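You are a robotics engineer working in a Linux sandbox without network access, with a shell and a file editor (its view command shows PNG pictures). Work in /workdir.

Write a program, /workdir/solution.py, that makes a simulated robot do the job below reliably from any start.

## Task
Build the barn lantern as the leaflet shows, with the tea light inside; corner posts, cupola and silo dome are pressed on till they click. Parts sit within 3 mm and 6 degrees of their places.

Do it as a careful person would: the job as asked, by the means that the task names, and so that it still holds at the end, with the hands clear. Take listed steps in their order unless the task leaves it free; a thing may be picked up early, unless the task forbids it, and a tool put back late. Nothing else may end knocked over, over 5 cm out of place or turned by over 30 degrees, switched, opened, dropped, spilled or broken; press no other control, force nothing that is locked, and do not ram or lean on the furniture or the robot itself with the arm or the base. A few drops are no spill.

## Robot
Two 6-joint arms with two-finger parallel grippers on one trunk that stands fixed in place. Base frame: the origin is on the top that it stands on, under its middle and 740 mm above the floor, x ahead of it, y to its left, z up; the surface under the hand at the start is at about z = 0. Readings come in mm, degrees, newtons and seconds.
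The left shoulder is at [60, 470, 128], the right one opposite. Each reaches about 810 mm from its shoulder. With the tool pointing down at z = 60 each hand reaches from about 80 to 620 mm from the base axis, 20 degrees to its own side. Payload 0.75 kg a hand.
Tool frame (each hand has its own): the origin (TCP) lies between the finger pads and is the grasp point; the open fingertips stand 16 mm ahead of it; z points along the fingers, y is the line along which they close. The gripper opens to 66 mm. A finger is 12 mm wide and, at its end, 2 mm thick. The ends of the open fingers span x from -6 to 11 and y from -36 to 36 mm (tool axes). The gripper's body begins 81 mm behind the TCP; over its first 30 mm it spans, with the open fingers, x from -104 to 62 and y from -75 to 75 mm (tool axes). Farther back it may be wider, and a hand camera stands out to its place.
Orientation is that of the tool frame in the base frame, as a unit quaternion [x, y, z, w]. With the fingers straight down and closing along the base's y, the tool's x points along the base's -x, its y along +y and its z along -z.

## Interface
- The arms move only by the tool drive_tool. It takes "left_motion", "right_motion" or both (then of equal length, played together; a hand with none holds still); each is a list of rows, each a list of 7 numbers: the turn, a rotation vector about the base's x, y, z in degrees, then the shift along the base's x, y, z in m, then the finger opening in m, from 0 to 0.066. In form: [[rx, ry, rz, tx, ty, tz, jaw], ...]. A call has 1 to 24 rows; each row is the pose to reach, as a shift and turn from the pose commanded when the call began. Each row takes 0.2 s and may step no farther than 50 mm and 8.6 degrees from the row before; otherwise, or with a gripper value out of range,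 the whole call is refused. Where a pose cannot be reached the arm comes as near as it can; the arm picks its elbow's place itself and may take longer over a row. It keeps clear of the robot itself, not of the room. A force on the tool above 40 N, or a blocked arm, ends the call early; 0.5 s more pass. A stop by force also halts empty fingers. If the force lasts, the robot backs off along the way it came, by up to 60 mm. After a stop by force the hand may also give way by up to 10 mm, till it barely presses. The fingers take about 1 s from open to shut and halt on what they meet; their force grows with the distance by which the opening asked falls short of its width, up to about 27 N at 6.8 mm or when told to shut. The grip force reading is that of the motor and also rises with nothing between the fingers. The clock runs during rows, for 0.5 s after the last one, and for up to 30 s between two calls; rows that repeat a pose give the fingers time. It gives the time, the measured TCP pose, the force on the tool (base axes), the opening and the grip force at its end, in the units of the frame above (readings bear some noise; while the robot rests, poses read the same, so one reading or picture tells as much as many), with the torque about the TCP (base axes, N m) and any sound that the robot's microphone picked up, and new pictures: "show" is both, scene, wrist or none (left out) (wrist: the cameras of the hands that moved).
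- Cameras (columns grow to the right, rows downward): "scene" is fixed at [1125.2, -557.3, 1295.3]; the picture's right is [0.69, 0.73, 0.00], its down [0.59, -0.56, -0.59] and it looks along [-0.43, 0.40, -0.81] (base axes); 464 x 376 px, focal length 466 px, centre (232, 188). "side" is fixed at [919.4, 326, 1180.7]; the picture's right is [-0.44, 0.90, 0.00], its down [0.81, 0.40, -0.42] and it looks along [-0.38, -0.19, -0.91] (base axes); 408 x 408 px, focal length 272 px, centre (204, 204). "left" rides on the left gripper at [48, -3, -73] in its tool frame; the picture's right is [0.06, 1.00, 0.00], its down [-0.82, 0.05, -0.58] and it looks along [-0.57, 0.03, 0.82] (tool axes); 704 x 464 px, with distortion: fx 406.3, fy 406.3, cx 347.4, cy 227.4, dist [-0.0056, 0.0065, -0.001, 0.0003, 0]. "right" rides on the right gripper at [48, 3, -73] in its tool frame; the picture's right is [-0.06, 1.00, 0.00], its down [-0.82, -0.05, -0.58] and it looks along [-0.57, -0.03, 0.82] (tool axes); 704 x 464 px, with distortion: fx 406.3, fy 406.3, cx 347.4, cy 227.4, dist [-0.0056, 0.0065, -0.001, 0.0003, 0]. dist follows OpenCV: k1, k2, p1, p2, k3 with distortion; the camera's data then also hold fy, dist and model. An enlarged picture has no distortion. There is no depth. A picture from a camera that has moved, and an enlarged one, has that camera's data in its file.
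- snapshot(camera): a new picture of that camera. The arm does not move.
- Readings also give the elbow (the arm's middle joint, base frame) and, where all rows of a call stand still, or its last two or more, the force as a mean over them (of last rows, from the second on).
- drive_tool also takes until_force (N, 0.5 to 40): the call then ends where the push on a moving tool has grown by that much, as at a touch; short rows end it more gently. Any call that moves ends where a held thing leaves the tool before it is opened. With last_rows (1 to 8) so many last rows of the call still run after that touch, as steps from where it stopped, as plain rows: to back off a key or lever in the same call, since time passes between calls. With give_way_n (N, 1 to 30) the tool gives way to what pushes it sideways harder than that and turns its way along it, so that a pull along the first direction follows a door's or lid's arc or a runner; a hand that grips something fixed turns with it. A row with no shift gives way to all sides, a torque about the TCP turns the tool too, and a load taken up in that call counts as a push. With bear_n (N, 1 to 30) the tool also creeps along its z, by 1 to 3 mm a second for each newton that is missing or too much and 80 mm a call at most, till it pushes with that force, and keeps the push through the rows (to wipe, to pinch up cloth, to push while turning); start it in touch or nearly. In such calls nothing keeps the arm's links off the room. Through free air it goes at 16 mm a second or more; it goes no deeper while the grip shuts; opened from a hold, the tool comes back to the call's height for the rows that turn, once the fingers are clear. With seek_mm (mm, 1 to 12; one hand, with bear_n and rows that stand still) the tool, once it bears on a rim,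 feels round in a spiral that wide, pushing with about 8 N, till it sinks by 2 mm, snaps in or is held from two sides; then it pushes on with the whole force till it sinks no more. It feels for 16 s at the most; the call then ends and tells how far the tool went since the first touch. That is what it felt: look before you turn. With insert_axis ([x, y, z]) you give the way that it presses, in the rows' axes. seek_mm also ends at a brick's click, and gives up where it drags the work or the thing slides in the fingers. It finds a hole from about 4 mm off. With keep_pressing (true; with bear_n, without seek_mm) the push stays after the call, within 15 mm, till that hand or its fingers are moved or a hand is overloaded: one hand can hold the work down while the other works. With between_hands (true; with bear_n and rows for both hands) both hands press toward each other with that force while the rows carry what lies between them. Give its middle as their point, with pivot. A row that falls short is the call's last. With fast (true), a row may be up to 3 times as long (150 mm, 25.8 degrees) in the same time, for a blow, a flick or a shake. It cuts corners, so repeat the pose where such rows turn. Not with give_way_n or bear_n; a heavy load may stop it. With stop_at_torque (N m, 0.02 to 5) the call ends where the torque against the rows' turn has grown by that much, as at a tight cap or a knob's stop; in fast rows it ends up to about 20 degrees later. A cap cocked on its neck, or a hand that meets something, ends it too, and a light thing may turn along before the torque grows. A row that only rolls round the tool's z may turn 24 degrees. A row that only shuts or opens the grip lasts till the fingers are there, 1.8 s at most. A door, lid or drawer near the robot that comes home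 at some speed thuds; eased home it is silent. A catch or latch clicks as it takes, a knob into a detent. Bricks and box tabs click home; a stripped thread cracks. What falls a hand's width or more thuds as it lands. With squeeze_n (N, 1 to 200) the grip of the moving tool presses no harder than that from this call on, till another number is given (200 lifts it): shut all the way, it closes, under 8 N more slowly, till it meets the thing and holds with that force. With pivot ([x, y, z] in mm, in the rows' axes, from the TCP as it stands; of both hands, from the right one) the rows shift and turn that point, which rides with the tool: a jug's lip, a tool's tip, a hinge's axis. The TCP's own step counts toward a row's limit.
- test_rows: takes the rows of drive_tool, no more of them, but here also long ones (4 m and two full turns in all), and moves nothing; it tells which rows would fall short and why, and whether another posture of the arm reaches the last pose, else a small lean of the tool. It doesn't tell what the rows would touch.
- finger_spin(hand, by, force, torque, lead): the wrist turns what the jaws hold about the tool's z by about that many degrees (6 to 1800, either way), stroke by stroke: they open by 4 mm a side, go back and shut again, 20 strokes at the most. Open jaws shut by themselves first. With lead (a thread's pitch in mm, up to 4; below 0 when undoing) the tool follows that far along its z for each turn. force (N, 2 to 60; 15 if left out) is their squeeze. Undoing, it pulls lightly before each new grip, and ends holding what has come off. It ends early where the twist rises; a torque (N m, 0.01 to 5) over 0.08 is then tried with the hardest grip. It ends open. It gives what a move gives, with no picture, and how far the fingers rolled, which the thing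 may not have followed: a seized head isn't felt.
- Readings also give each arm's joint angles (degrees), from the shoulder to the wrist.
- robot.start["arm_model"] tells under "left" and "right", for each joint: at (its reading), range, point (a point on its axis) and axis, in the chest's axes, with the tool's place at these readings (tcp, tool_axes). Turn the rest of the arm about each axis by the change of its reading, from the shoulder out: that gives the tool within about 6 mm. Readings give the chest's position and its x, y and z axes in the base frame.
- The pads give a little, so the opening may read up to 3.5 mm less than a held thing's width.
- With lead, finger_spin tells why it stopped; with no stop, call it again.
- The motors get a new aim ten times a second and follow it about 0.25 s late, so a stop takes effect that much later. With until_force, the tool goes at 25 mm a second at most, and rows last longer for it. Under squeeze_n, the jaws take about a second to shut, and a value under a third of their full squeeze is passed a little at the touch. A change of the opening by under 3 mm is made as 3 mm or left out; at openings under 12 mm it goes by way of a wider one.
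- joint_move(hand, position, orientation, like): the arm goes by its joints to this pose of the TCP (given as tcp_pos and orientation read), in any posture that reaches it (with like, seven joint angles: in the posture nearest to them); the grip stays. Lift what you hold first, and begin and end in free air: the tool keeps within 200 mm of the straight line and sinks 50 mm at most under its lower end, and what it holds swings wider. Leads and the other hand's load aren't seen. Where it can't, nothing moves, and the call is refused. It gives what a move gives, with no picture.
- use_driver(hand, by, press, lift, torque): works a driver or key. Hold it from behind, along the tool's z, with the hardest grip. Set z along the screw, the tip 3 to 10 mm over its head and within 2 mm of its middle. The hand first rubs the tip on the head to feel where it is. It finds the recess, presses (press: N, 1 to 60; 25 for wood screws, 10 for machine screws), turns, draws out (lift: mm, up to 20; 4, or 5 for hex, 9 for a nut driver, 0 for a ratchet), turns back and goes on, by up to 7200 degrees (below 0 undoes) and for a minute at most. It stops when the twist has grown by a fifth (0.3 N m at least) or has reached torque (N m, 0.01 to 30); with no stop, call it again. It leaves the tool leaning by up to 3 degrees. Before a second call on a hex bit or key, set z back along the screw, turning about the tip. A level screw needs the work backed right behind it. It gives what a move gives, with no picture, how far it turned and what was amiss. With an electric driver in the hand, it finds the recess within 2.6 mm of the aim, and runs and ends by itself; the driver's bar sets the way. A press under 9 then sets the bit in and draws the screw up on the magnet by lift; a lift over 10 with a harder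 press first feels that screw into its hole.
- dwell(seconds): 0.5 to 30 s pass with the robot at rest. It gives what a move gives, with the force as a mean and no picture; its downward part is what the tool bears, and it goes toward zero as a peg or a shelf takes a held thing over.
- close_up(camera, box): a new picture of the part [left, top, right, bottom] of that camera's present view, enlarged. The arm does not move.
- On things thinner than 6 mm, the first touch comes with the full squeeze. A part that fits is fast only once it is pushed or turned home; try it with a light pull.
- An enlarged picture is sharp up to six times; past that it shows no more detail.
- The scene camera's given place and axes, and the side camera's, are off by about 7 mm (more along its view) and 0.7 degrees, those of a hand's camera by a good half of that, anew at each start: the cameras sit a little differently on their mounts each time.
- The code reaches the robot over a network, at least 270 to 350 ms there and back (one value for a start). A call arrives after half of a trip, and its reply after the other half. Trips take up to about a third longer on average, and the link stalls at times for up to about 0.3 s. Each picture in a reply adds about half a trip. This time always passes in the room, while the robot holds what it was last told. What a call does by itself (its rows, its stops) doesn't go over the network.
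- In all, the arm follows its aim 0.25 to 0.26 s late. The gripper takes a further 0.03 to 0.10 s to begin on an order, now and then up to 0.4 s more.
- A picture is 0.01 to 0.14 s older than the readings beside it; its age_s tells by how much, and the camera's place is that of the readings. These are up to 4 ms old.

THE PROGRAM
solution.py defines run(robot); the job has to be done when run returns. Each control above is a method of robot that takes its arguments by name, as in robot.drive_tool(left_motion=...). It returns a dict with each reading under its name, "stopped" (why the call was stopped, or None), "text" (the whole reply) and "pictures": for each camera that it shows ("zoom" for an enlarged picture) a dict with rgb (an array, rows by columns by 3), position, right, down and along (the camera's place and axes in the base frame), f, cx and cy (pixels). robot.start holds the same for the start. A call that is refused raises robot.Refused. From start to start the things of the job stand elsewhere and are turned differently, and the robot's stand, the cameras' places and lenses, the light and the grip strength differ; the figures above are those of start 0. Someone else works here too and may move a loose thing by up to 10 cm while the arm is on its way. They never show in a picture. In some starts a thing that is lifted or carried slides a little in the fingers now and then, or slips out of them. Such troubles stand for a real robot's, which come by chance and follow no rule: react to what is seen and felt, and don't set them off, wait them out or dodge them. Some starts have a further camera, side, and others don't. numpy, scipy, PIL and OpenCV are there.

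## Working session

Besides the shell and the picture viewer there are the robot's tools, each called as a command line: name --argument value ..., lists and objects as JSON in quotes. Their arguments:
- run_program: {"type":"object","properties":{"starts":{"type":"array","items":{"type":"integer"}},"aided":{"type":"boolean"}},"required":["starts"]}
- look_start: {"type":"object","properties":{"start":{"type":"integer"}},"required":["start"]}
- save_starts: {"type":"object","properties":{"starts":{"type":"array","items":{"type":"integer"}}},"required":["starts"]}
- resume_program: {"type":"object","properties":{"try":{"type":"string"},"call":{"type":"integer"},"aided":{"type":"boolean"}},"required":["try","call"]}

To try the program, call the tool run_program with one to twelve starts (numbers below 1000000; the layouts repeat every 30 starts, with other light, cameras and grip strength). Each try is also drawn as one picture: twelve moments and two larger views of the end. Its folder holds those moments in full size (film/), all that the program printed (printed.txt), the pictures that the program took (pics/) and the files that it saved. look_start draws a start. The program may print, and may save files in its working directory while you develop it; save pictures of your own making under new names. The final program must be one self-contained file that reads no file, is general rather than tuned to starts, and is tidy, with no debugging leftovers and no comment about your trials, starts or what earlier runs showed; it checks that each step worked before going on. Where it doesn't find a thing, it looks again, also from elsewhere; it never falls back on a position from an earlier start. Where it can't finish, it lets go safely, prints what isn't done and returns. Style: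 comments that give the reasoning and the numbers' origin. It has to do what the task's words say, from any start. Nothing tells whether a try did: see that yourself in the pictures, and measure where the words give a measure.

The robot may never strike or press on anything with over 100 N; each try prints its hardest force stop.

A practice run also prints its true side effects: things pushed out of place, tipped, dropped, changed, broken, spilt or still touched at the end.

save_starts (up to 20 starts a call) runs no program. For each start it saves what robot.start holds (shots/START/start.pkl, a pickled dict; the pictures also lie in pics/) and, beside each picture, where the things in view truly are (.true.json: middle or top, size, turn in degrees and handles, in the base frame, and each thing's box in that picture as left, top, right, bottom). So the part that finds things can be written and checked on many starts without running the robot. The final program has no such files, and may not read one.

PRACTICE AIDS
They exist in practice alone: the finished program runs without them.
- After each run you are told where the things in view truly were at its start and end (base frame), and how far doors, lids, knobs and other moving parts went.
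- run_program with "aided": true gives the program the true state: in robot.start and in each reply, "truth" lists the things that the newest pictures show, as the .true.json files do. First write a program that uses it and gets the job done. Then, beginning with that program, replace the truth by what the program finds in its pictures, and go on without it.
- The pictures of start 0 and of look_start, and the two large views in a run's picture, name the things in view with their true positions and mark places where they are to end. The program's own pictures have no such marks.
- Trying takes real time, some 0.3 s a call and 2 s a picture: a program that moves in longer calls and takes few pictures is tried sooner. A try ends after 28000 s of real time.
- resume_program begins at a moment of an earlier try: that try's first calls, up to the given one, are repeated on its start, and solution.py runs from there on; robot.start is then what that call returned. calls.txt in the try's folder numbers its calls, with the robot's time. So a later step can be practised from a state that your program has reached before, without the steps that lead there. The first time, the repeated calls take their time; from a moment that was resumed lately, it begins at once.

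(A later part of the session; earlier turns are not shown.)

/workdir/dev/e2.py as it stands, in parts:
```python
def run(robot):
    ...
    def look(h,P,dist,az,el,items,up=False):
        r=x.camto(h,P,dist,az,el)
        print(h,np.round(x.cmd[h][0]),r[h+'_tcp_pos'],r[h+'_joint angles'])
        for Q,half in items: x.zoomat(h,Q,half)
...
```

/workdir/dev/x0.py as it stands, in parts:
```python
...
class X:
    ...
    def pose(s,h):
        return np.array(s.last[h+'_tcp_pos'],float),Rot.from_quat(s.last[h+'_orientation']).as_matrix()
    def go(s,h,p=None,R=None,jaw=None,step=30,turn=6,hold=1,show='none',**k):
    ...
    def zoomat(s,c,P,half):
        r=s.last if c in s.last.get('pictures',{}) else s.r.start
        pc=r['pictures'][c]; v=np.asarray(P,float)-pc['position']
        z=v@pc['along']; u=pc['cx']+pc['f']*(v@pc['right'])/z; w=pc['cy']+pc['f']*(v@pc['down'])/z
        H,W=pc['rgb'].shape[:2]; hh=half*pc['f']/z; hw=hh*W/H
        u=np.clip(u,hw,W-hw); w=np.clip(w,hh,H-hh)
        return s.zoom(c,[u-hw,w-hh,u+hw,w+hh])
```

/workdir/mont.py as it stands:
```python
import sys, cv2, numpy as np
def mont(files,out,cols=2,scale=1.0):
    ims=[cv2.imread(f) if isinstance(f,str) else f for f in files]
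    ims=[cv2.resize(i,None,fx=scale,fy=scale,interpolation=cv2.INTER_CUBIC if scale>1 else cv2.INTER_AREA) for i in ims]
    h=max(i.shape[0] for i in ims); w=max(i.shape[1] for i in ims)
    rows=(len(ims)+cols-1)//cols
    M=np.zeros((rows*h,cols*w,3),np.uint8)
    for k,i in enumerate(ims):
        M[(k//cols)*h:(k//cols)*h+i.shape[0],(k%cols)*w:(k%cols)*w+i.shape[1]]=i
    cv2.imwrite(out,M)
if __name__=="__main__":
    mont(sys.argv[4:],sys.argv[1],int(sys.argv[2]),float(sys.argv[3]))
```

View /workdir/tmp/a.png

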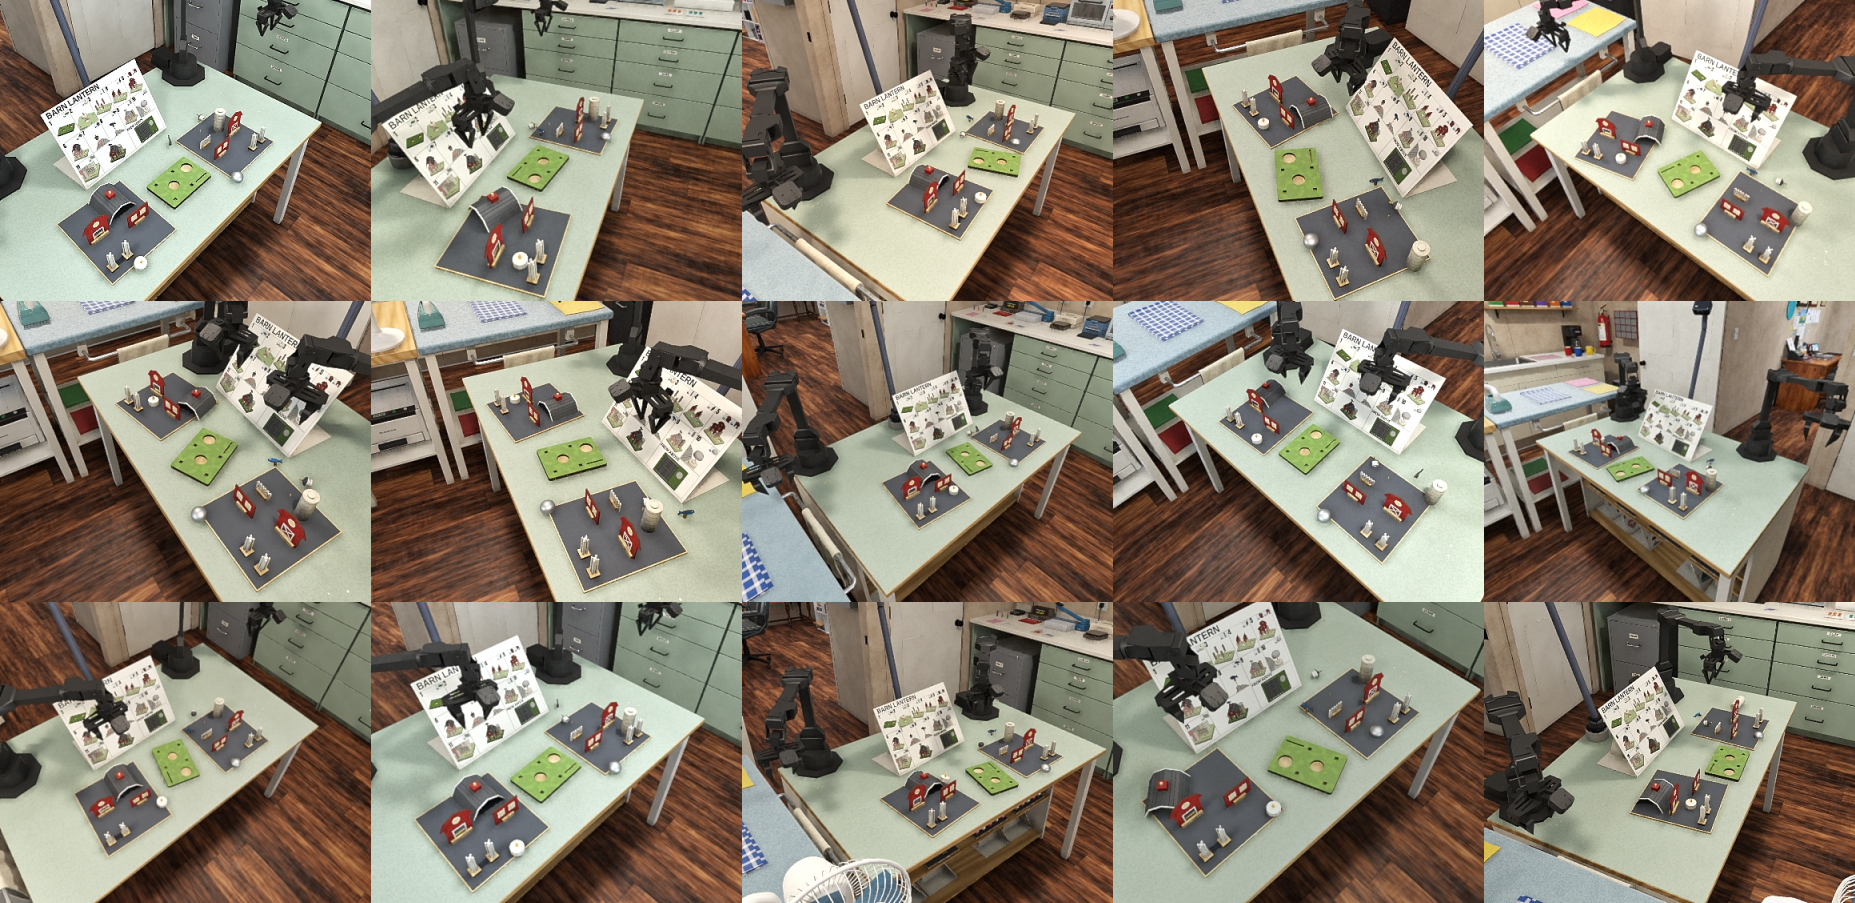

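```bash
cd /workdir; cat > dev/meas.py <<'E'
import numpy as np, cv2, json, pickle
from scipy.spatial.transform import Rotation as Rot
np.set_printoptions(precision=2,suppress=True,linewidth=200)
def load(f):
    d=json.load(open(f.replace('.png','.json'))); d['rgb']=cv2.imread(f)[...,::-1].copy()
    for k in ('position','right','down','along'): d[k]=np.array(d[k])
    return d
def rect(pic,O,ex,ey,xr,yr,s):
    """orthophoto of the plane O+x*ex+y*ey"""
    xs=np.arange(xr[0],xr[1],1/s); ys=np.arange(yr[1],yr[0],-1/s)
    X,Y=np.meshgrid(xs,ys); P=np.asarray(O)+X[...,None]*np.asarray(ex)+Y[...,None]*np.asarray(ey)-pic['position']
    z=P@pic['along']; u=pic['cx']+pic['f']*(P@pic['right'])/z-.5; v=pic['cy']+pic['f']*(P@pic['down'])/z-.5
    im=cv2.remap(pic['rgb'][...,::-1].copy(),u.astype('f'),v.astype('f'),cv2.INTER_CUBIC)
    return im
def grid(im,xr,yr,s,step=10):
    o=im.copy()
    for x in np.arange(np.ceil(xr[0]/step)*step,xr[1],step):
        u=int(round((x-xr[0])*s)); cv2.line(o,(u,0),(u,o.shape[0]),(255,255,0),1); cv2.putText(im,'%g'%x,(u+1,10),0,.35,(0,255,255),1);cv2.putText(o,'%g'%x,(u+1,10),0,.35,(0,255,255),1)
    for y in np.arange(np.ceil(yr[0]/step)*step,yr[1],step):
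        v=int(round((yr[1]-y)*s)); cv2.line(o,(0,v),(o.shape[1],v),(255,255,0),1); cv2.putText(im,'%g'%y,(0,v-1),0,.35,(0,255,255),1);cv2.putText(o,'%g'%y,(0,v-1),0,.35,(0,255,255),1)
    return cv2.addWeighted(im,.65,o,.35,0)
E
python3 - <<'E'
import sys; sys.path.insert(0,'dev')
from meas import *
p=load('runs/002_start0/pics/008_zoom.png')
a=np.radians(-146); ex=np.array([np.cos(a),np.sin(a),0]); ey=np.array([-np.sin(a),np.cos(a),0])
im=rect(p,[508,-4,14],ex,ey,(-130,130),(-100,100),4)
f=im.astype(float); g=((f[...,1]-f[...,0]>45)&(f[...,1]-f[...,2]>12)).astype('u1')
cs,h=cv2.findContours(g,cv2.RETR_CCOMP,cv2.CHAIN_APPROX_NONE)
for c in cs:
    if cv2.contourArea(c)>300:
        (x,y),(w,hh),an=cv2.minAreaRect(c); print(x/4-130,100-y/4,w/4,hh/4,an)
cv2.imwrite('tmp/a.png',grid(im,(-130,130),(-100,100),4))
E
```

```text
14.242218017578125 -10.197364807128906 198.63990783691406 137.9030303955078 0.28364014625549316
76.87498474121094 -59.24998474121094 57.74999237060547 5.499999046325684 -0.0
28.25 -56.625 11.5 11.75 0.0
-56.875 -56.0 11.25 11.5 0.0
-14.062484741210938 -9.687507629394531 40.83541488647461 40.305084228515625 45.0
76.83827209472656 11.897064208984375 44.626548767089844 44.26274871826172 75.96376037597656
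28.375 36.375 11.25 11.75 0.0
-56.625 36.75 11.25 11.5 0.0
```

View /workdir/tmp/a.png

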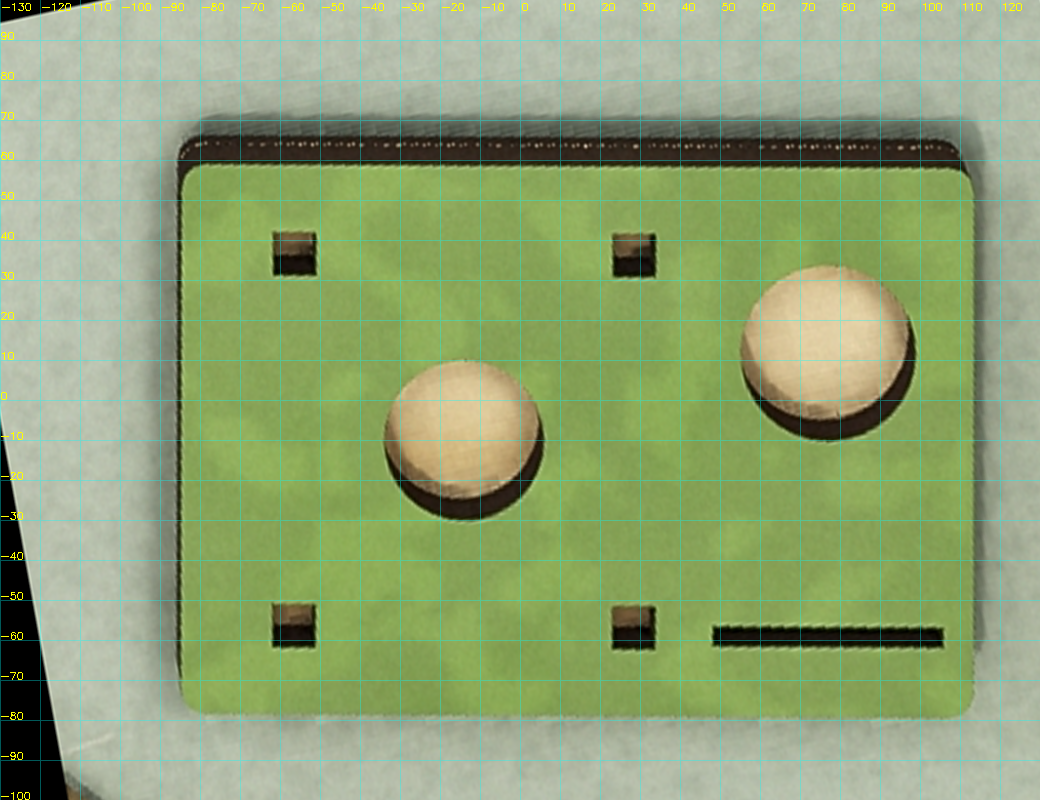

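```bash
cd /workdir; mkdir -p src; cat > src/01_geom.py <<'E'
import itertools

import cv2
import numpy as np
from scipy.spatial import ConvexHull
from scipy.spatial.transform import Rotation

# ----------------------------------------------------------------------------
# Poses: 4 x 4 matrices; millimetres and degrees throughout
# ----------------------------------------------------------------------------

UP = np.array([0.0, 0.0, 1.0])


def unit(v):
    v = np.asarray(v, float)
    return v / np.maximum(np.linalg.norm(v, axis=-1, keepdims=True), 1e-12)


def pose(p=(0, 0, 0), R=np.eye(3)):
    T = np.eye(4)
    T[:3, :3], T[:3, 3] = R, p
    return T


def shift(x, y, z):
    return pose((x, y, z))


def turn(axis, degrees):
    """A turn about "x", "y" or "z"."""
    c, s = np.cos(np.radians(degrees)), np.sin(np.radians(degrees))
    i, j = {"x": (1, 2), "y": (2, 0), "z": (0, 1)}[axis]
    T = np.eye(4)
    T[i, i], T[i, j], T[j, i], T[j, j] = c, -s, s, c
    return T


def flat(x, y, z, yaw):
    return shift(x, y, z) @ turn("z", yaw)


def inv(T):
    return pose(-T[:3, :3].T @ T[:3, 3], T[:3, :3].T)


def apply(T, points):
    return np.asarray(points, float) @ T[:3, :3].T + T[:3, 3]


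def twist(v):
    """The pose of a shift v[:3] and a rotation vector v[3:]."""
    return pose(v[:3], cv2.Rodrigues(np.radians(np.asarray(v[3:], float)))[0])


def untwist(T):
    return np.r_[T[:3, 3], Rotation.from_matrix(T[:3, :3]).as_rotvec(degrees=True)]


def angle_between(a, b):
    return np.degrees(np.arccos(np.clip(unit(a) @ unit(b), -1, 1)))


def yaw_of(T):
    return np.degrees(np.arctan2(T[1, 0], T[0, 0]))


def wrap(degrees):
    return (degrees + 180) % 360 - 180
E
cat > src/02_shape.py <<'E'


# ----------------------------------------------------------------------------
# Shapes: the lines that a camera sees, and convex pieces that hide or collide
# ----------------------------------------------------------------------------

def circle(r, x=0.0, y=0.0, n=40):
    a = np.arange(n) * 2 * np.pi / n
    return np.c_[x + r * np.cos(a), y + r * np.sin(a)]


def oblong(w, h, x=0.0, y=0.0):
    return np.array([(-1, -1), (1, -1), (1, 1), (-1, 1)]) * (w / 2, h / 2) + (x, y)


def mirrored(half):
    """A closed outline from its right half, given from the bottom up."""
    return np.array(list(half) + [(-x, z) for x, z in half[::-1] if x > 0], float)


class Shape:
    CREASE = np.cos(np.radians(20))  # a flatter bend shows only as an outline

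    def __init__(self):
        self.lines = np.zeros((0, 13))  # two ends, two face normals, 1 for a crease or paint
        self.hulls = []                 # the planes of each convex piece
        self.corners = []               # and its corners

    def line(self, a, b, n1, n2=None):
        crease = n2 is None or np.dot(n1, n2) < self.CREASE
        self.lines = np.vstack([self.lines, np.r_[a, b, n1, n1 if n2 is None else n2, crease]])

    def paint(self, outline, T, closed=True):
        """A figure in the xy plane of T that is seen from its +z side."""
        P = apply(T, np.c_[outline, np.zeros(len(outline))])
        for a, b in list(zip(P, np.roll(P, -1, 0)))[:None if closed else -1]:
            self.line(a, b, T[:3, 2])

    def hull(self, points, lines=False):
        points = np.asarray(points, float)
        h = ConvexHull(points)
        self.hulls.append(np.unique(h.equations.round(5), axis=0))
        self.corners.append(points[h.vertices])
        for i, others in enumerate(h.neighbors if lines else []):
            for k, j in enumerate(others):
                n1, n2 = h.equations[i, :3], h.equations[j, :3]
                if j > i and n1 @ n2 < 0.99999:
                    self.line(*points[np.delete(h.simplices[i], k)], n1, n2)

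    def loft(self, *levels, T=np.eye(4), lines=True):
        """The convex piece through outlines given as (outline, height)."""
        self.hull(apply(T, np.vstack([np.c_[o, np.full(len(o), z)] for o, z in levels])), lines)

    def lathe(self, profile, n=40):
        """A convex turned piece about z; the profile lists (radius, height)."""
        self.loft(*[(circle(r, n=n), z) for r, z in profile])
        self.hulls.pop(), self.corners.pop()
        self.loft(*[(circle(r, n=14), z) for r, z in profile], lines=False)

    def ring(self, r, z):
        P = np.c_[circle(r), np.full(40, z)]
        for a, b in zip(P, np.roll(P, -1, 0)):
            self.line(a, b, unit((a + b) * (1, 1, 0)))

    def board(self, outline, half, pieces=None, figures=()):
        """A board in the xz plane: anticlockwise outline, half thickness, figures on both faces."""
        P = np.insert(np.asarray(outline, float), 1, 0.0, axis=1)
        Q = np.roll(P, -1, 0)
        normals = unit(np.cross(Q - P, (0, -1, 0)))
        y = np.array([0, 1.0, 0])
        for i, n in enumerate(normals):
            self.line(P[i] - half * y, P[i] + half * y, normals[i - 1], n)
            for s in (-1, 1):
                self.line(P[i] + s * half * y, Q[i] + s * half * y, n, s * y)
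        for piece in pieces or [outline]:
            self.loft((piece, -half), (piece, half), T=turn("x", 90), lines=False)
        for figure, yaw in itertools.product(figures, (0, 180)):
            self.paint(figure, turn("z", yaw) @ turn("x", 90) @ shift(0, 0, half))

    def finish(self):
        self.points = np.vstack(self.corners)
        self.middle = (self.points.min(0) + self.points.max(0)) / 2
        self.radius = np.linalg.norm(self.points - self.middle, axis=1).max()
        self.planes = np.vstack(self.hulls)
        self.first = np.cumsum([0] + [len(h) for h in self.hulls[:-1]])
        return self

    def distance(self, points):
        """How far points lie outside (never too much; below 0 inside)."""
        d = points @ self.planes[:, :3].T + self.planes[:, 3]
        return np.maximum.reduceat(d, self.first, axis=1).min(1)

    def hides(self, points, eye, grow):
        """Which points have the shape, grown by so much, between them and the eye."""
        hidden = np.zeros(len(points), bool)
        ray = eye - points
        t = np.clip(((self.middle - points) * ray).sum(1) / (ray * ray).sum(1), 0, 1)
        near = np.linalg.norm(points + t[:, None] * ray - self.middle, axis=1) < self.radius + 2 * abs(grow)
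        if near.any():
            out = points[near] @ self.planes[:, :3].T + (self.planes[:, 3] - grow)
            rate = ray[near] @ self.planes[:, :3].T
            cross = -out / np.where(np.abs(rate) < 1e-9, 1e-9, rate)
            enter = np.maximum.reduceat(np.where(rate < -1e-9, cross, 0), self.first, axis=1)
            leave = np.minimum.reduceat(np.where(rate >= -1e-9, cross, 1), self.first, axis=1)
            hidden[near] = (np.maximum(enter, 0) < np.minimum(leave, 1)).any(1)
        return hidden
E
cat > src/04_fit.py <<'E'


# ----------------------------------------------------------------------------
# Vision: poses are fitted so that the shapes' lines lie on the pictures' edges
# ----------------------------------------------------------------------------

class Frame:
    """A pose in its parent's frame. With a shape it is a body that can be seen and touched."""

    def __init__(self, local, parent=None, shape=None, name=""):
        self.local, self.parent, self.shape, self.name = local, parent, shape, name

    @property
    def world(self):
        return self.local if self.parent is None else self.parent.world @ self.local

    def put(self, world, parent=None):
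        self.parent = parent
        self.local = world if parent is None else inv(parent.world) @ world

    def chain(self):
        return [self] + (self.parent.chain() if self.parent else [])

    @property
    def middle(self):
        return apply(self.world, self.shape.middle)


def camera_pose(picture):
    axes = np.c_[picture["right"], picture["down"], picture["along"]]
    return pose(picture["position"], Rotation.from_matrix(axes).as_matrix())


class View:
    """A picture, the frame of its camera, and the robot's pieces that stood in the way."""
    BINS = 8

    def __init__(self, picture, camera, screens=()):
        self.camera, self.screens, self.rgb = camera, list(screens), np.asarray(picture["rgb"])
        self.f = np.array([picture["f"], picture.get("fy", picture["f"])], float)
        self.centre = np.array([picture["cx"], picture["cy"]]) - 0.5  # array index of the axis
        self.dist = np.array(picture["dist"], float) if picture.get("dist") is not None else None
        self.size = np.array(self.rgb.shape[1::-1])
        self.smooth = cv2.GaussianBlur(self.rgb.astype(np.float32), (0, 0), 0.8)
        self.maps = {}

    def pixels(self, P):
        """Pixels of points given in the camera's frame."""
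        xy = P[..., :2] / np.maximum(P[..., 2:], 1.0)
        if self.dist is not None:
            k1, k2, p1, p2, k3 = self.dist
            x, y = np.clip(xy[..., 0], -2, 2), np.clip(xy[..., 1], -2, 2)
            r2 = x * x + y * y
            xy = xy * (1 + r2 * (k1 + r2 * (k2 + r2 * k3)))[..., None] + np.stack(
                [2 * p1 * x * y + p2 * (r2 + 2 * x * x), p1 * (r2 + 2 * y * y) + 2 * p2 * x * y], -1)
        return xy * self.f + self.centre

    def project(self, points):
        return self.pixels(apply(inv(self.camera.world), points))

    def on_plane(self, pixels, z):
        """Where the rays of these pixels meet the level plane at z."""
        T = self.camera.world
        xy = (np.asarray(pixels, float).reshape(-1, 2) - self.centre) / self.f
        rays = np.c_[xy, np.ones(len(xy))] @ T[:3, :3].T
        return T[:3, 3] + rays * ((z - T[2, 3]) / np.minimum(rays[:, 2:], -0.02))

    def inside(self, uv, margin=2):
        return ((uv > margin) & (uv < self.size - 1 - margin)).all(-1)

    def scale(self, point):
        """Pixels for each millimetre at that point."""
        return self.f[0] / max(apply(inv(self.camera.world), point)[2], 20)

    def clear(self, points, bodies):
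        """Which points are not hidden. The robot's pieces count as larger, being known less well."""
        eye, free = self.camera.world[:3, 3], np.ones(len(points), bool)
        for body, grow in [(b, -0.15) for b in bodies] + [(b, b.grow) for b in self.screens]:
            back = inv(body.world)
            free[free] = ~body.shape.hides(apply(back, points[free]), apply(back, eye), grow)
        return free

    def outline(self, body, bodies, spacing=5.0, limit=500):
        """Points on the body's visible lines (own frame), their pixels and normals in the picture."""
        T = inv(self.camera.world) @ body.world
        L = body.shape.lines
        sight = unit(inv(T)[:3, 3] - (L[:, :3] + L[:, 3:6]) / 2)
        f1, f2 = (sight * L[:, 6:9]).sum(1), (sight * L[:, 9:12]).sum(1)
        L = L[(f1 * f2 < 0) | ((L[:, 12] > 0) & (np.maximum(f1, f2) > 0.1))]
        a, b = apply(T, L[:, :3]), apply(T, L[:, 3:6])
        length = np.linalg.norm(self.pixels(a) - self.pixels(b), axis=1) * (np.minimum(a[:, 2], b[:, 2]) > 15)
        ends = np.r_[0, np.cumsum(length)]
        s = np.arange(spacing / 2, ends[-1], max(spacing, ends[-1] / (8 * limit)))
        i = np.searchsorted(ends, s, "right") - 1
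        along = L[i, 3:6] - L[i, :3]
        P = L[i, :3] + along * ((s - ends[i]) / length[i])[:, None]
        uv = self.pixels(apply(T, P))
        keep = np.flatnonzero(self.inside(uv))
        keep = keep[::len(keep) // (2 * limit) + 1]
        keep = keep[self.clear(apply(body.world, P[keep]), {body, *bodies})]
        P, uv = P[keep], uv[keep]
        t = unit(self.pixels(apply(T, P + 0.1 * unit(along[keep]))) - uv)
        return P, uv, t[:, ::-1] * (1, -1)

    def edges_across(self, uv, normals, reach):
        """The strongest edges on each search line: offsets in pixels, and strengths from 0 to 1."""
        steps = np.arange(-reach - 2, reach + 3, dtype=float)
        tangents = normals[:, ::-1] * (1, -1)
        profile = 0
        for side in (-1.5, 0, 1.5):
            at = ((uv + side * tangents)[:, None] + steps[:, None] * normals[:, None]).astype(np.float32)
            profile = profile + cv2.remap(self.smooth, at, None, cv2.INTER_LINEAR, borderMode=cv2.BORDER_REPLICATE) / 3
        slope = np.linalg.norm(profile[:, 2:] - profile[:, :-2], axis=2) / 2
        before, mid, after = slope[:, :-2], slope[:, 1:-1], slope[:, 2:]
        peak = (mid >= before) & (mid > after)
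        offset = steps[2:-2] + 0.5 * (before - after) / np.minimum(before - 2 * mid + after, -1e-6) * peak
        # Grain gives slopes up to about 2 grey levels a pixel; from 10 on an edge is beyond doubt.
        strength = np.clip(mid - 1.5, 0, None) * peak
        best = np.argsort(-strength, axis=1)[:, :6]
        strength = np.take_along_axis(strength, best, 1)
        return np.take_along_axis(offset, best, 1), strength / (strength + 4)

    def edge_maps(self, slack):
        """For each direction of a normal, how much of such an edge lies within slack pixels."""
        if slack not in self.maps:
            gx, gy = (cv2.Sobel(self.smooth, cv2.CV_32F, *d, scale=1 / 8) for d in ((1, 0), (0, 1)))
            xx, xy, yy = (cv2.GaussianBlur((a * b).sum(2), (0, 0), 0.7) for a, b in ((gx, gx), (gx, gy), (gy, gy)))
            maps = []
            for a in np.arange(self.BINS) * np.pi / self.BINS:
                c, s = np.float32(np.cos(a)), np.float32(np.sin(a))
                across = np.sqrt(np.abs(c * c * xx + 2 * c * s * xy + s * s * yy))
                along = np.sqrt(np.abs(s * s * xx - 2 * c * s * xy + c * c * yy))
                g = np.clip(across - 2 * along - 0.8, 0, None)
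                g = cv2.dilate(g / (g + 4), np.ones((2 * slack - 1,) * 2, np.uint8))
                maps.append(cv2.GaussianBlur(g, (0, 0), 0.6 * slack))
            self.maps[slack] = np.array(maps)
        return self.maps[slack]

    def bins(self, normals):
        return np.round(np.arctan2(normals[:, 1], normals[:, 0]) * self.BINS / np.pi).astype(int) % self.BINS


def fit(views, seen, free, bodies=(), slack=(3.0, 1.0)):
    """Moves the free frames until the seen bodies' lines lie on edges in all views.

    free maps each frame to how well it is known: six deviations (mm, degrees) about its own axes.
    slack gives for each round how far, in mm, a line may lie from its edge. Every point weighs all
    edges near it, ever more narrowly, so that shadows and clutter lose their pull.
    Returns for each seen body and view the number of points, and the share that lie on an edge.
    """
    column = {f: slice(6 * i, 6 * i + 6) for i, f in enumerate(free)}
    start = {f: f.local.copy() for f in free}
    prior = 1 / np.concatenate([np.broadcast_to(np.asarray(s, float), 6) for s in free.values()]) ** 2
    report = {}
    for reach_mm in slack:
        sets = []
        for view, body in itertools.product(views, seen):
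            P, uv, normals = view.outline(body, bodies)
            report[body, view] = (0, 0.0)
            if len(P) >= 4:
                reach = int(np.clip(reach_mm * view.scale(body.middle), 3, 60))
                offsets, strengths = view.edges_across(uv, normals, reach)
                sets.append((view, body, P, normals, (uv * normals).sum(1)[:, None] + offsets, strengths, reach))
        for step in range(7):
            H = np.diag(prior)
            g = -prior * np.concatenate([untwist(inv(start[f]) @ f.local) for f in free])
            for view, body, P, normals, edges, strengths, reach in sets:
                W, C = apply(body.world, P), view.camera.world
                Pc = apply(inv(C), W)
                miss = edges - (view.pixels(Pc) * normals).sum(1)[:, None]
                width = max(0.9, reach * 0.6 ** (step + 1))
                like = strengths * np.exp(-0.5 * (miss / width) ** 2)
                share = like / (like.sum(1, keepdims=True) + 0.12)
                weight = share.sum(1)
                error = (share * miss).sum(1) / (weight + 1e-9)
                # Neighbouring points err alike, hence the extra 1.5 pixels.
                weight = weight / (width + 1.5) ** 2
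                n = normals * view.f / Pc[:, 2:]
                pull = np.c_[n, -(n * Pc[:, :2]).sum(1) / Pc[:, 2]] @ C[:3, :3].T
                J = np.zeros((len(P), len(prior)))
                for sign, frame in ((1, body), (-1, view.camera)):
                    for f in set(frame.chain()) & set(free):
                        F = f.world
                        J[:, column[f]] += sign * np.c_[pull @ F[:3, :3],
                                                        np.radians(np.cross(W - F[:3, 3], pull)) @ F[:3, :3]]
                H += J.T @ (J * weight[:, None])
                g += J.T @ (weight * error)
                report[body, view] = (len(P), float(((strengths > 0.15) & (np.abs(miss) < 1.6)).any(1).mean()))
            change = np.linalg.solve(H, g)
            for f in free:
                f.local = f.local @ twist(change[column[f]])
    spread = np.sqrt(np.diag(np.linalg.inv(H)))
    for f in free:
        f.spread = spread[column[f]]
    return report
E
cat > src/05_kin.py <<'E'


# ----------------------------------------------------------------------------
# The arm's kinematics
# ----------------------------------------------------------------------------

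class Linkage:
    """Shoulder turn, shoulder, elbow, forearm roll, wrist bend and wrist roll of one arm.

    The angles are those of a right arm; the left arm reads its three rolls the other way.
    """
    REAL = [0, 1, 3, 4, 5, 6]  # the third of the seven joints read is a dummy

    def __init__(self, model, chest):
        points = np.array(model["point"]) + chest
        self.shoulder = points[1]
        self.upper = np.linalg.norm(points[3] - points[1])
        self.fore = np.linalg.norm(points[5] - points[3])
        self.hand = np.linalg.norm(np.array(model["tcp"]) + chest - points[5])
        s = np.sign(model["axis"][0][2])
        self.signs = np.array([s, 1, 1, s, 1, s])
        self.limits = np.array(model["range"], float)[self.REAL]
        self.crook = np.degrees(np.arctan2(60, 300))  # the elbow sits 60 mm off the 300 mm upper arm

    def from_reading(self, seven):
        return np.array(seven, float)[self.REAL] * self.signs

    def to_reading(self, q):
        return np.insert(q * self.signs, 2, 0.0).tolist()

    def links(self, q):
        """Frames of the shoulder, the elbow, the wrist and the tool."""
        shoulder = pose(self.shoulder) @ turn("z", q[0]) @ turn("y", q[1] + self.crook - 90)
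        elbow = shoulder @ shift(self.upper, 0, 0) @ turn("y", q[2] - self.crook) @ turn("x", q[3])
        wrist = elbow @ shift(self.fore, 0, 0) @ turn("y", q[4])
        return shoulder, elbow, wrist, wrist @ turn("x", q[5]) @ shift(self.hand, 0, 0) @ turn("y", 90)

    def tool(self, q):
        return self.links(q)[3]

    def solve(self, T):
        """Joint angles for tool poses (elbow up, wrist bent downward), and their room in degrees.

        The room is the least distance from a joint's limit, a stretched elbow or a straight wrist.
        """
        w = T[..., :3, 3] - self.hand * T[..., :3, 2] - self.shoulder
        azimuth, r = np.arctan2(w[..., 1], w[..., 0]), np.hypot(w[..., 0], w[..., 1])
        d = np.hypot(r, w[..., 2])
        cosine = (d * d - self.upper ** 2 - self.fore ** 2) / (2 * self.upper * self.fore)
        bend = np.arccos(np.clip(cosine, -1, 1))
        lean = np.arctan2(r, w[..., 2]) - np.arctan2(self.fore * np.sin(bend), self.upper + self.fore * np.cos(bend))
        forearm = Rotation.from_euler("ZY", np.stack([azimuth, lean + bend - np.pi / 2], -1).reshape(-1, 2))
        M = np.swapaxes(forearm.as_matrix().reshape(T[..., :3, :3].shape), -1, -2) @ T[..., :3, :3]
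        q = np.degrees(np.stack([azimuth, lean, bend, np.arctan2(M[..., 1, 2], -M[..., 2, 2]),
                                 np.arccos(np.clip(M[..., 0, 2], -1, 1)), np.arctan2(M[..., 0, 1], -M[..., 0, 0])], -1))
        q = q + (0, -self.crook, self.crook, 0, 0, 0)
        room = np.minimum(q - self.limits[:, 0], self.limits[:, 1] - q).min(-1)
        room = np.minimum(room, np.minimum(np.degrees(bend), q[..., 4]) - 15)
        return q, np.where(cosine > 1, -15 - 100 * (cosine - 1), room)
E
cat > dev/lib.py <<'E'
import glob,sys,pickle,json,os,time
for _f in sorted(glob.glob('/workdir/src/*.py')): exec(compile(open(_f).read(),_f,'exec'),globals())
np.set_printoptions(precision=2,suppress=True,linewidth=200)
def load(f):
    d=json.load(open(f.replace('.png','.json'))); d['rgb']=cv2.imread(f)[...,::-1].copy()
    for k in ('position','right','down','along'): d[k]=np.array(d[k])
    return d
def loadlog(run):
    """log entries with their pictures"""
    L=pickle.load(open(run+'/log.pkl','rb'))
    files=sorted(glob.glob(run+'/pics/*.png')); js=[(f,json.load(open(f.replace('.png','.json')))) for f in files]; used=set()
    for e in L:
        for c,p in e['pics'].items():
            for f,j in js:
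                if f not in used and f.endswith(c+'.png') and np.allclose(j['position'],p['position']) and abs(j['cx']-p['cx'])<.01 and abs(j['cy']-p['cy'])<.01 and abs(j.get('age_s',0)-p.get('age_s',0))<1e-6:
                    p['file']=f; used.add(f); break
    return L
def tcp(e,h): return pose(e[h+'_tcp_pos'],Rotation.from_quat(e[h+'_orientation']).as_matrix())
def draw(view,seen,bodies=(),s=1.0,col=(0,255,255),spacing=4):
    im=cv2.resize(view.rgb[...,::-1],None,fx=s,fy=s,interpolation=cv2.INTER_CUBIC)
    for b in seen:
        P,uv,n=view.outline(b,bodies,spacing,2000)
        for u in (uv+.5)*s-.5: cv2.circle(im,tuple(int(round(a*16)) for a in u),10,col,-1,cv2.LINE_AA,4)
    return im
sys.path.insert(0,'/workdir'); from mont import mont
E
python3 - <<'E'
exec(open('dev/lib.py').read())
L=pickle.load(open('runs/005_start0/log.pkl','rb'))
for h in ('left','right'):
    K=Linkage(L[0]['arm_model'][h],np.array(L[0]['chest position'])); print(K.shoulder,K.upper,K.fore,K.hand)
    for e in L:
        if e['what']=='go' and e['hand']==h:
            q=K.from_reading(e[h+'_joint angles']); T=tcp(e,h); q2,room=K.solve(T)
            print(untwist(inv(K.tool(q))@T),q2-q,room.round())
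E
```

```text
[ 59.8 470.1 128.1] 305.89745013647956 299.96328108620224 199.68317405329876
[-0.02 -0.13  0.04 -0.03 -0.15  0.05] [-0.06 -0.09  0.09  0.04 -0.15  0.  ] 22.0
[-0.27  0.03 -0.13 -0.04 -0.15 -0.02] [-0.01 -0.05  0.03  0.03 -0.13 -0.03] 33.0
[-0.11 -0.39  0.17  0.01 -0.06 -0.11] [-0.04 -0.06  0.08 -0.06 -0.05 -0.11] 49.0
[ 0.38 -0.17  0.48  0.01 -0.04 -0.08] [-0.03 -0.07  0.17  0.01 -0.14 -0.12] 53.0
[-0.28 -0.1  -0.28 -0.1  -0.09 -0.09] [-0.06 -0.04  0.01  0.11 -0.08 -0.18] 47.0
[  59.8 -469.9  128.1] 305.91974437750827 299.92794134591725 199.74969336647308
[ 0.13 -0.3   0.44  0.03 -0.08  0.12] [ 0.02 -0.13  0.27 -0.08 -0.18  0.11] 18.0
[ 0.06 -0.37 -0.1   0.01  0.01  0.07] [-0.04 -0.17  0.31 -0.   -0.13  0.03] -11.0
[ 0.52  0.01 -0.17 -0.01 -0.04  0.06] [ 0.03 -0.1   0.06  0.01  0.    0.09] 4.0
[-0.11 -0.2   0.25  0.04 -0.17  0.06] [ 0.03 -0.09  0.11 -0.08 -0.18  0.09] 38.0
[ 0.33 -0.4   0.51 -0.02 -0.03  0.05] [-0.13 -0.07  0.18  0.08 -0.12 -0.1 ] 49.0
[ 0.04 -0.28 -0.25 -0.05 -0.08  0.11] [-0.05 -0.08  0.08  0.04 -0.08  0.07] 26.0
[-0.39 -0.1  -0.02 -0.02 -0.02 -0.02] [ 0.03  0.07 -0.14  0.03  0.06  0.04] 23.0
[-0.01 -0.3  -0.06  0.03  0.01  0.13] [-0.05  0.01 -0.02 -0.03  0.02  0.06] 16.0
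```

```bash
cd /workdir; cat > dev/truth.py <<'E'
def truth(s):
    out={}
    for f in glob.glob(f'/workdir/shots/{s}/pics/*.true.json'):
        for t in json.load(open(f))['things']: out[(t['name'],tuple(t['centre']))]=t
    return list(out.values())
def tray_parts(T):
    g=lambda n:sorted([t for t in T if t['name']==n],key=lambda t:t['centre'][1])
    sw=g('barn side wall'); po=g('barn corner post')
    return [sw[0],g('barn door wall')[0],po[0],po[1]],[sw[1],g('barn rear wall')[0],po[2],po[3],g('picket fence')[0]]
E
python3 - <<'E'
exec(open('dev/lib.py').read()); exec(open('dev/truth.py').read())
for side in (0,1):
    A=[]
    for s in range(20):
        ps=tray_parts(truth(s))[side]
        P=np.array([p['centre'] for p in ps]); T=flat(*P[:,:2].mean(0),0,ps[0]['yaw']-90)
        A.append(apply(inv(T),P)[:,:2])
    A=np.array(A); print(A.mean(0)-A.mean(0)[0],A.std(0).max())
exec(open('dev/meas.py').read())
ims=[]
for side,f in ((0,'006'),(1,'007')):
    p=load(f'runs/002_start0/pics/{f}_zoom.png'); w=tray_parts(truth(0))[side][0]
    T=flat(*w['centre'][:2],8,w['yaw']-90); 
    O=T[:3,3]+flat(0,0,0,-146)[:3,:3]@[14.2,-10.2,0]
    yr=(-240,80) if side==0 else (-80,240)
    ims.append(grid(rect(p,O,T[:3,0]*1.0135,T[:3,1]*1.0135,(-180,160),yr,2.5),(-180,160),yr,2.5,20))
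mont(ims,'tmp/a.png',2)
E
```

```text
[[   0.      0.  ]
 [ -39.9  -127.06]
 [  70.2  -159.97]
 [  70.06 -104.94]] 0.5640251487820447
[[  0.     0.  ]
 [-40.02 126.9 ]
 [ 70.05 104.97]
 [ 69.96 159.93]
 [-74.95  -4.96]] 0.5777174795519433
```

View /workdir/tmp/a.png

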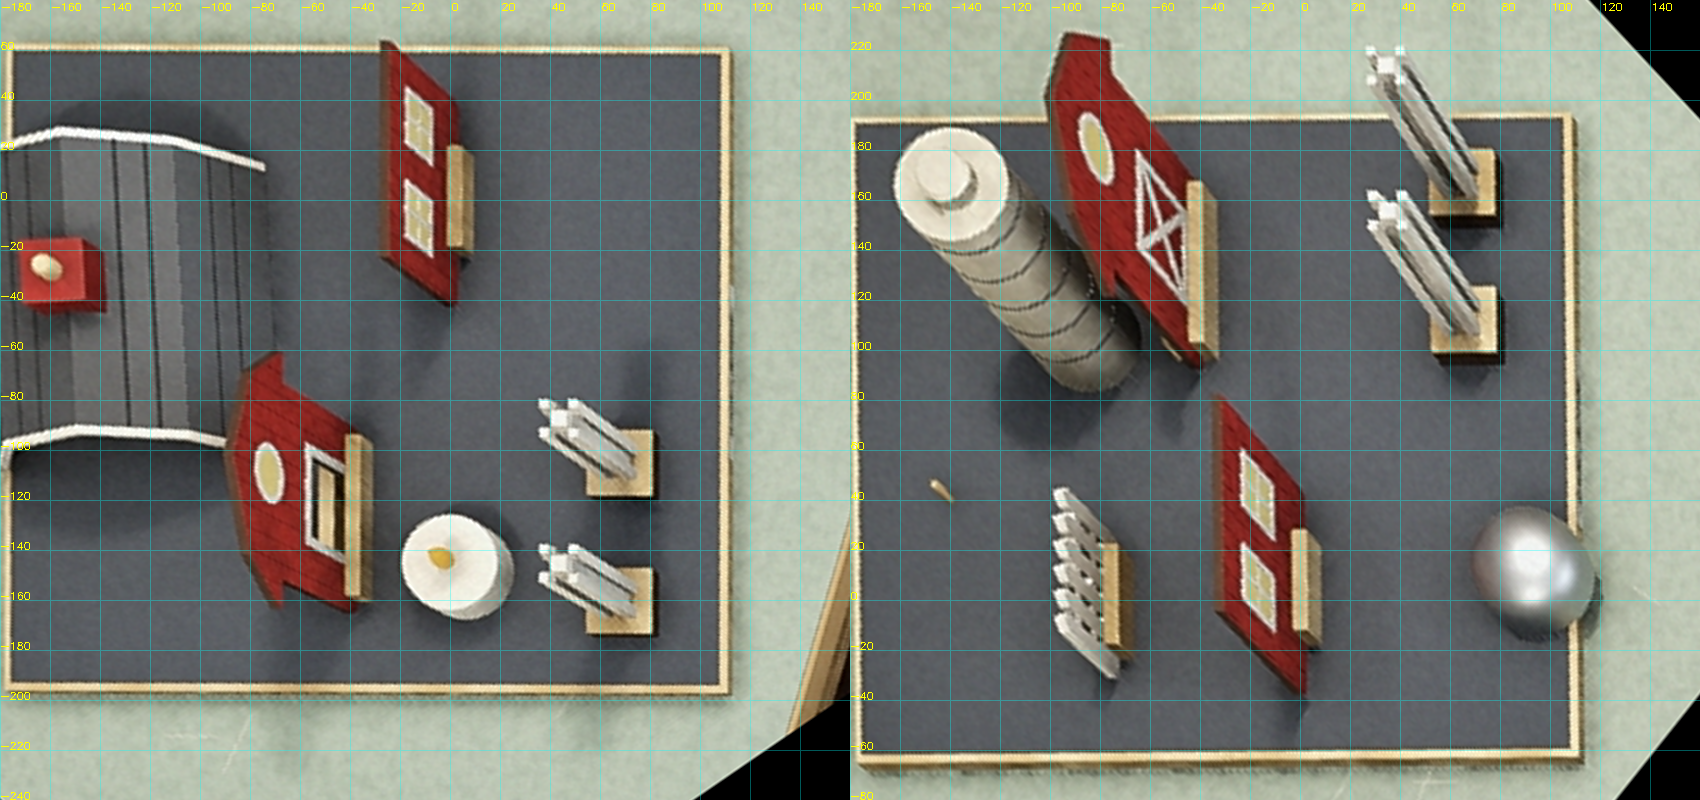

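```bash
cd /workdir
cat > dev/x1.py <<'E'
import pickle,time
def toolT(p,az,tilt,roll=0): return pose(p)@turn('z',az)@turn('y',180-tilt)@turn('z',roll)
MOUNT=shift(48,0,-73)@turn('y',-35)
class X:
    def __init__(s,robot):
        s.r=robot; s.last=robot.start; s.log=[]; s.n=0
        s.K={h:Linkage(s.last['arm_model'][h],np.array(s.last['chest position'])) for h in ('left','right')} if 'arm_model' in s.last else None
        s.cmd={h:s.pose(h) for h in ('left','right')}
        s.jaw={h:min(66,s.last[h+'_finger_gap']) for h in ('left','right')}
        s.cam={}
        s.rec('start',robot.start)
    def rec(s,what,r,**k):
        d={a:b for a,b in r.items() if a not in('pictures',)}
        d['pics']={c:{a:b for a,b in p.items() if a!='rgb'} for c,p in r.get('pictures',{}).items()}
        for c,p in r.get('pictures',{}).items(): s.cam[c]=p
        d['what']=what; d['n']=s.n; d['cmd']={h:T.copy() for h,T in s.cmd.items()}; d.update(k); d['wall']=time.time()
        s.log.append(d); s.n+=1
        if 'left_tcp_pos' in r: s.last=r
        return r
    def save(s): pickle.dump(s.log,open('log.pkl','wb'))
    def pose(s,h): return pose(s.last[h+'_tcp_pos'],Rotation.from_quat(s.last[h+'_orientation']).as_matrix())
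    def play(s,h,Ts,jaw=None,show='none',tag=None,**k):
        if jaw is not None: s.jaw[h]=jaw
        while Ts:
            ch,Ts=Ts[:24],Ts[24:]; C=s.cmd[h]
            rows=[[*Rotation.from_matrix(T[:3,:3]@C[:3,:3].T).as_rotvec(degrees=True),*((T[:3,3]-C[:3,3])/1000),s.jaw[h]/1000] for T in ch]
            s.cmd[h]=ch[-1]
            r=s.rec('go',s.r.drive_tool(**{h+'_motion':[[float(x) for x in w] for w in rows]},show=show if not Ts else 'none',**k),hand=h,tag=tag)
            if r['stopped']: print('STOP',r['stopped']); break
        return r
    def go(s,h,T,hold=1,step=30,**k):
        K=s.K[h]; q0,_=K.solve(s.cmd[h]); q1,room=K.solve(T); assert room>-5,(room,q1)
        n=1
        while True:
            Ts=[K.tool(q0+(q1-q0)*i/n) for i in range(n+1)]
            d=np.array([untwist(inv(a)@b) for a,b in zip(Ts,Ts[1:])])
            if np.linalg.norm(d[:,:3],axis=1).max()<step and np.linalg.norm(d[:,3:],axis=1).max()<7: break
            n+=1
        return s.play(h,Ts[1:]+[T]*hold,**k)
    def line(s,h,T,hold=1,step=10,**k):
        C=s.cmd[h]; v=untwist(inv(C)@T); n=int(max(1,np.ceil(np.linalg.norm(v[:3])/step),np.ceil(np.linalg.norm(v[3:])/5)))
        return s.play(h,[C@twist(v*(i+1)/n) for i in range(n)]+[T]*hold,**k)
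    def snap(s,c,**k): return s.rec('snap',s.r.snapshot(camera=c),cam=c,**k)
    def zoom(s,c,box,**k): return s.rec('zoom',s.r.close_up(camera=c,box=[int(b) for b in box]),cam=c,box=box,**k)
    def truth(s,name): return sorted([t for t in s.log[0]['truth'] if t['name']==name],key=lambda t:t['centre'][1])
    def viewT(s,target,dist,az,elev,roll=0,up=12):
        """camera looks along az/elev at target, which lies `up` degrees above the picture's middle"""
        C=pose(target)@turn('z',az)@turn('y',90+elev)@turn('z',roll)@shift(0,0,-dist)@turn('y',-up)
        return C@inv(MOUNT)
    def zoomat(s,c,P,half,**k):
        pc=s.cam[c]; v=np.asarray(P,float)-pc['position']
        z=v@pc['along']; u=pc['cx']+pc['f']*(v@pc['right'])/z; w=pc['cy']+pc['f']*(v@pc['down'])/z
        H,W=pc['rgb'].shape[:2]; hh=min(half*pc['f']/z,H/2); hw=hh*W/H
        u=np.clip(u,hw,W-hw); w=np.clip(w,hh,H-hh)
        return s.zoom(c,[u-hw,w-hh,u+hw,w+hh],**k)
E
cat > dev/e3.py <<'E'
def run(robot):
    x=X(robot); rng=np.random.default_rng(1)
    B=np.array(x.truth('barn yard base')[0]['centre'])
    for h in ('left','right'): x.line(h,shift(0,0,90)@x.cmd[h],step=30)
    for h,sg in (('left',1),('right',-1)): x.go(h,toolT([330,sg*520,300],0,0))
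    x.zoomat('scene',B,130)
    for h,sg in (('right',-1),('left',1)):
        K=x.K[h]; az0=np.degrees(np.arctan2(B[1]-K.shoulder[1],B[0]-K.shoulder[0]))
        x.go(h,x.viewT(B,380,az0,50))
        n=0
        while n<22:
            T=x.viewT(B+rng.uniform(-30,30,3)*[1,1,0],rng.uniform(230,400),az0+rng.uniform(-60,60),rng.uniform(35,88),rng.choice([0,0,0,90,-90,140,-140])+rng.uniform(-25,25),up=rng.uniform(3,14))
            q,room=K.solve(T)
            if room<3 or T[2,3]<150 or abs(q[3])>75 or K.links(q)[2][2,3]<290 or T[0,3]<400 and T[2,3]<280: continue
            x.go(h,T,show='wrist',hold=3,tag='cal'); n+=1
        x.go(h,x.viewT(B,300,az0,55),show='wrist',hold=3,tag='cal')
        for ax in range(3):
            for i in range(18):
                d=np.zeros(3); d[ax]=1.5 if i<6 or i>=15 else -1.5
                x.line(h,pose(d)@x.cmd[h],hold=1,show='wrist' if h=='right' and i%2 else 'none',tag=('step',ax,i))
        for i in range(3): x.rec('dwell',robot.dwell(seconds=2),hand=h)
        x.go(h,toolT([330,sg*520,300],0,0))
    x.save()
E
cat src/0[15]*.py dev/x1.py dev/e3.py > solution.py
```

```text
(no output)
```

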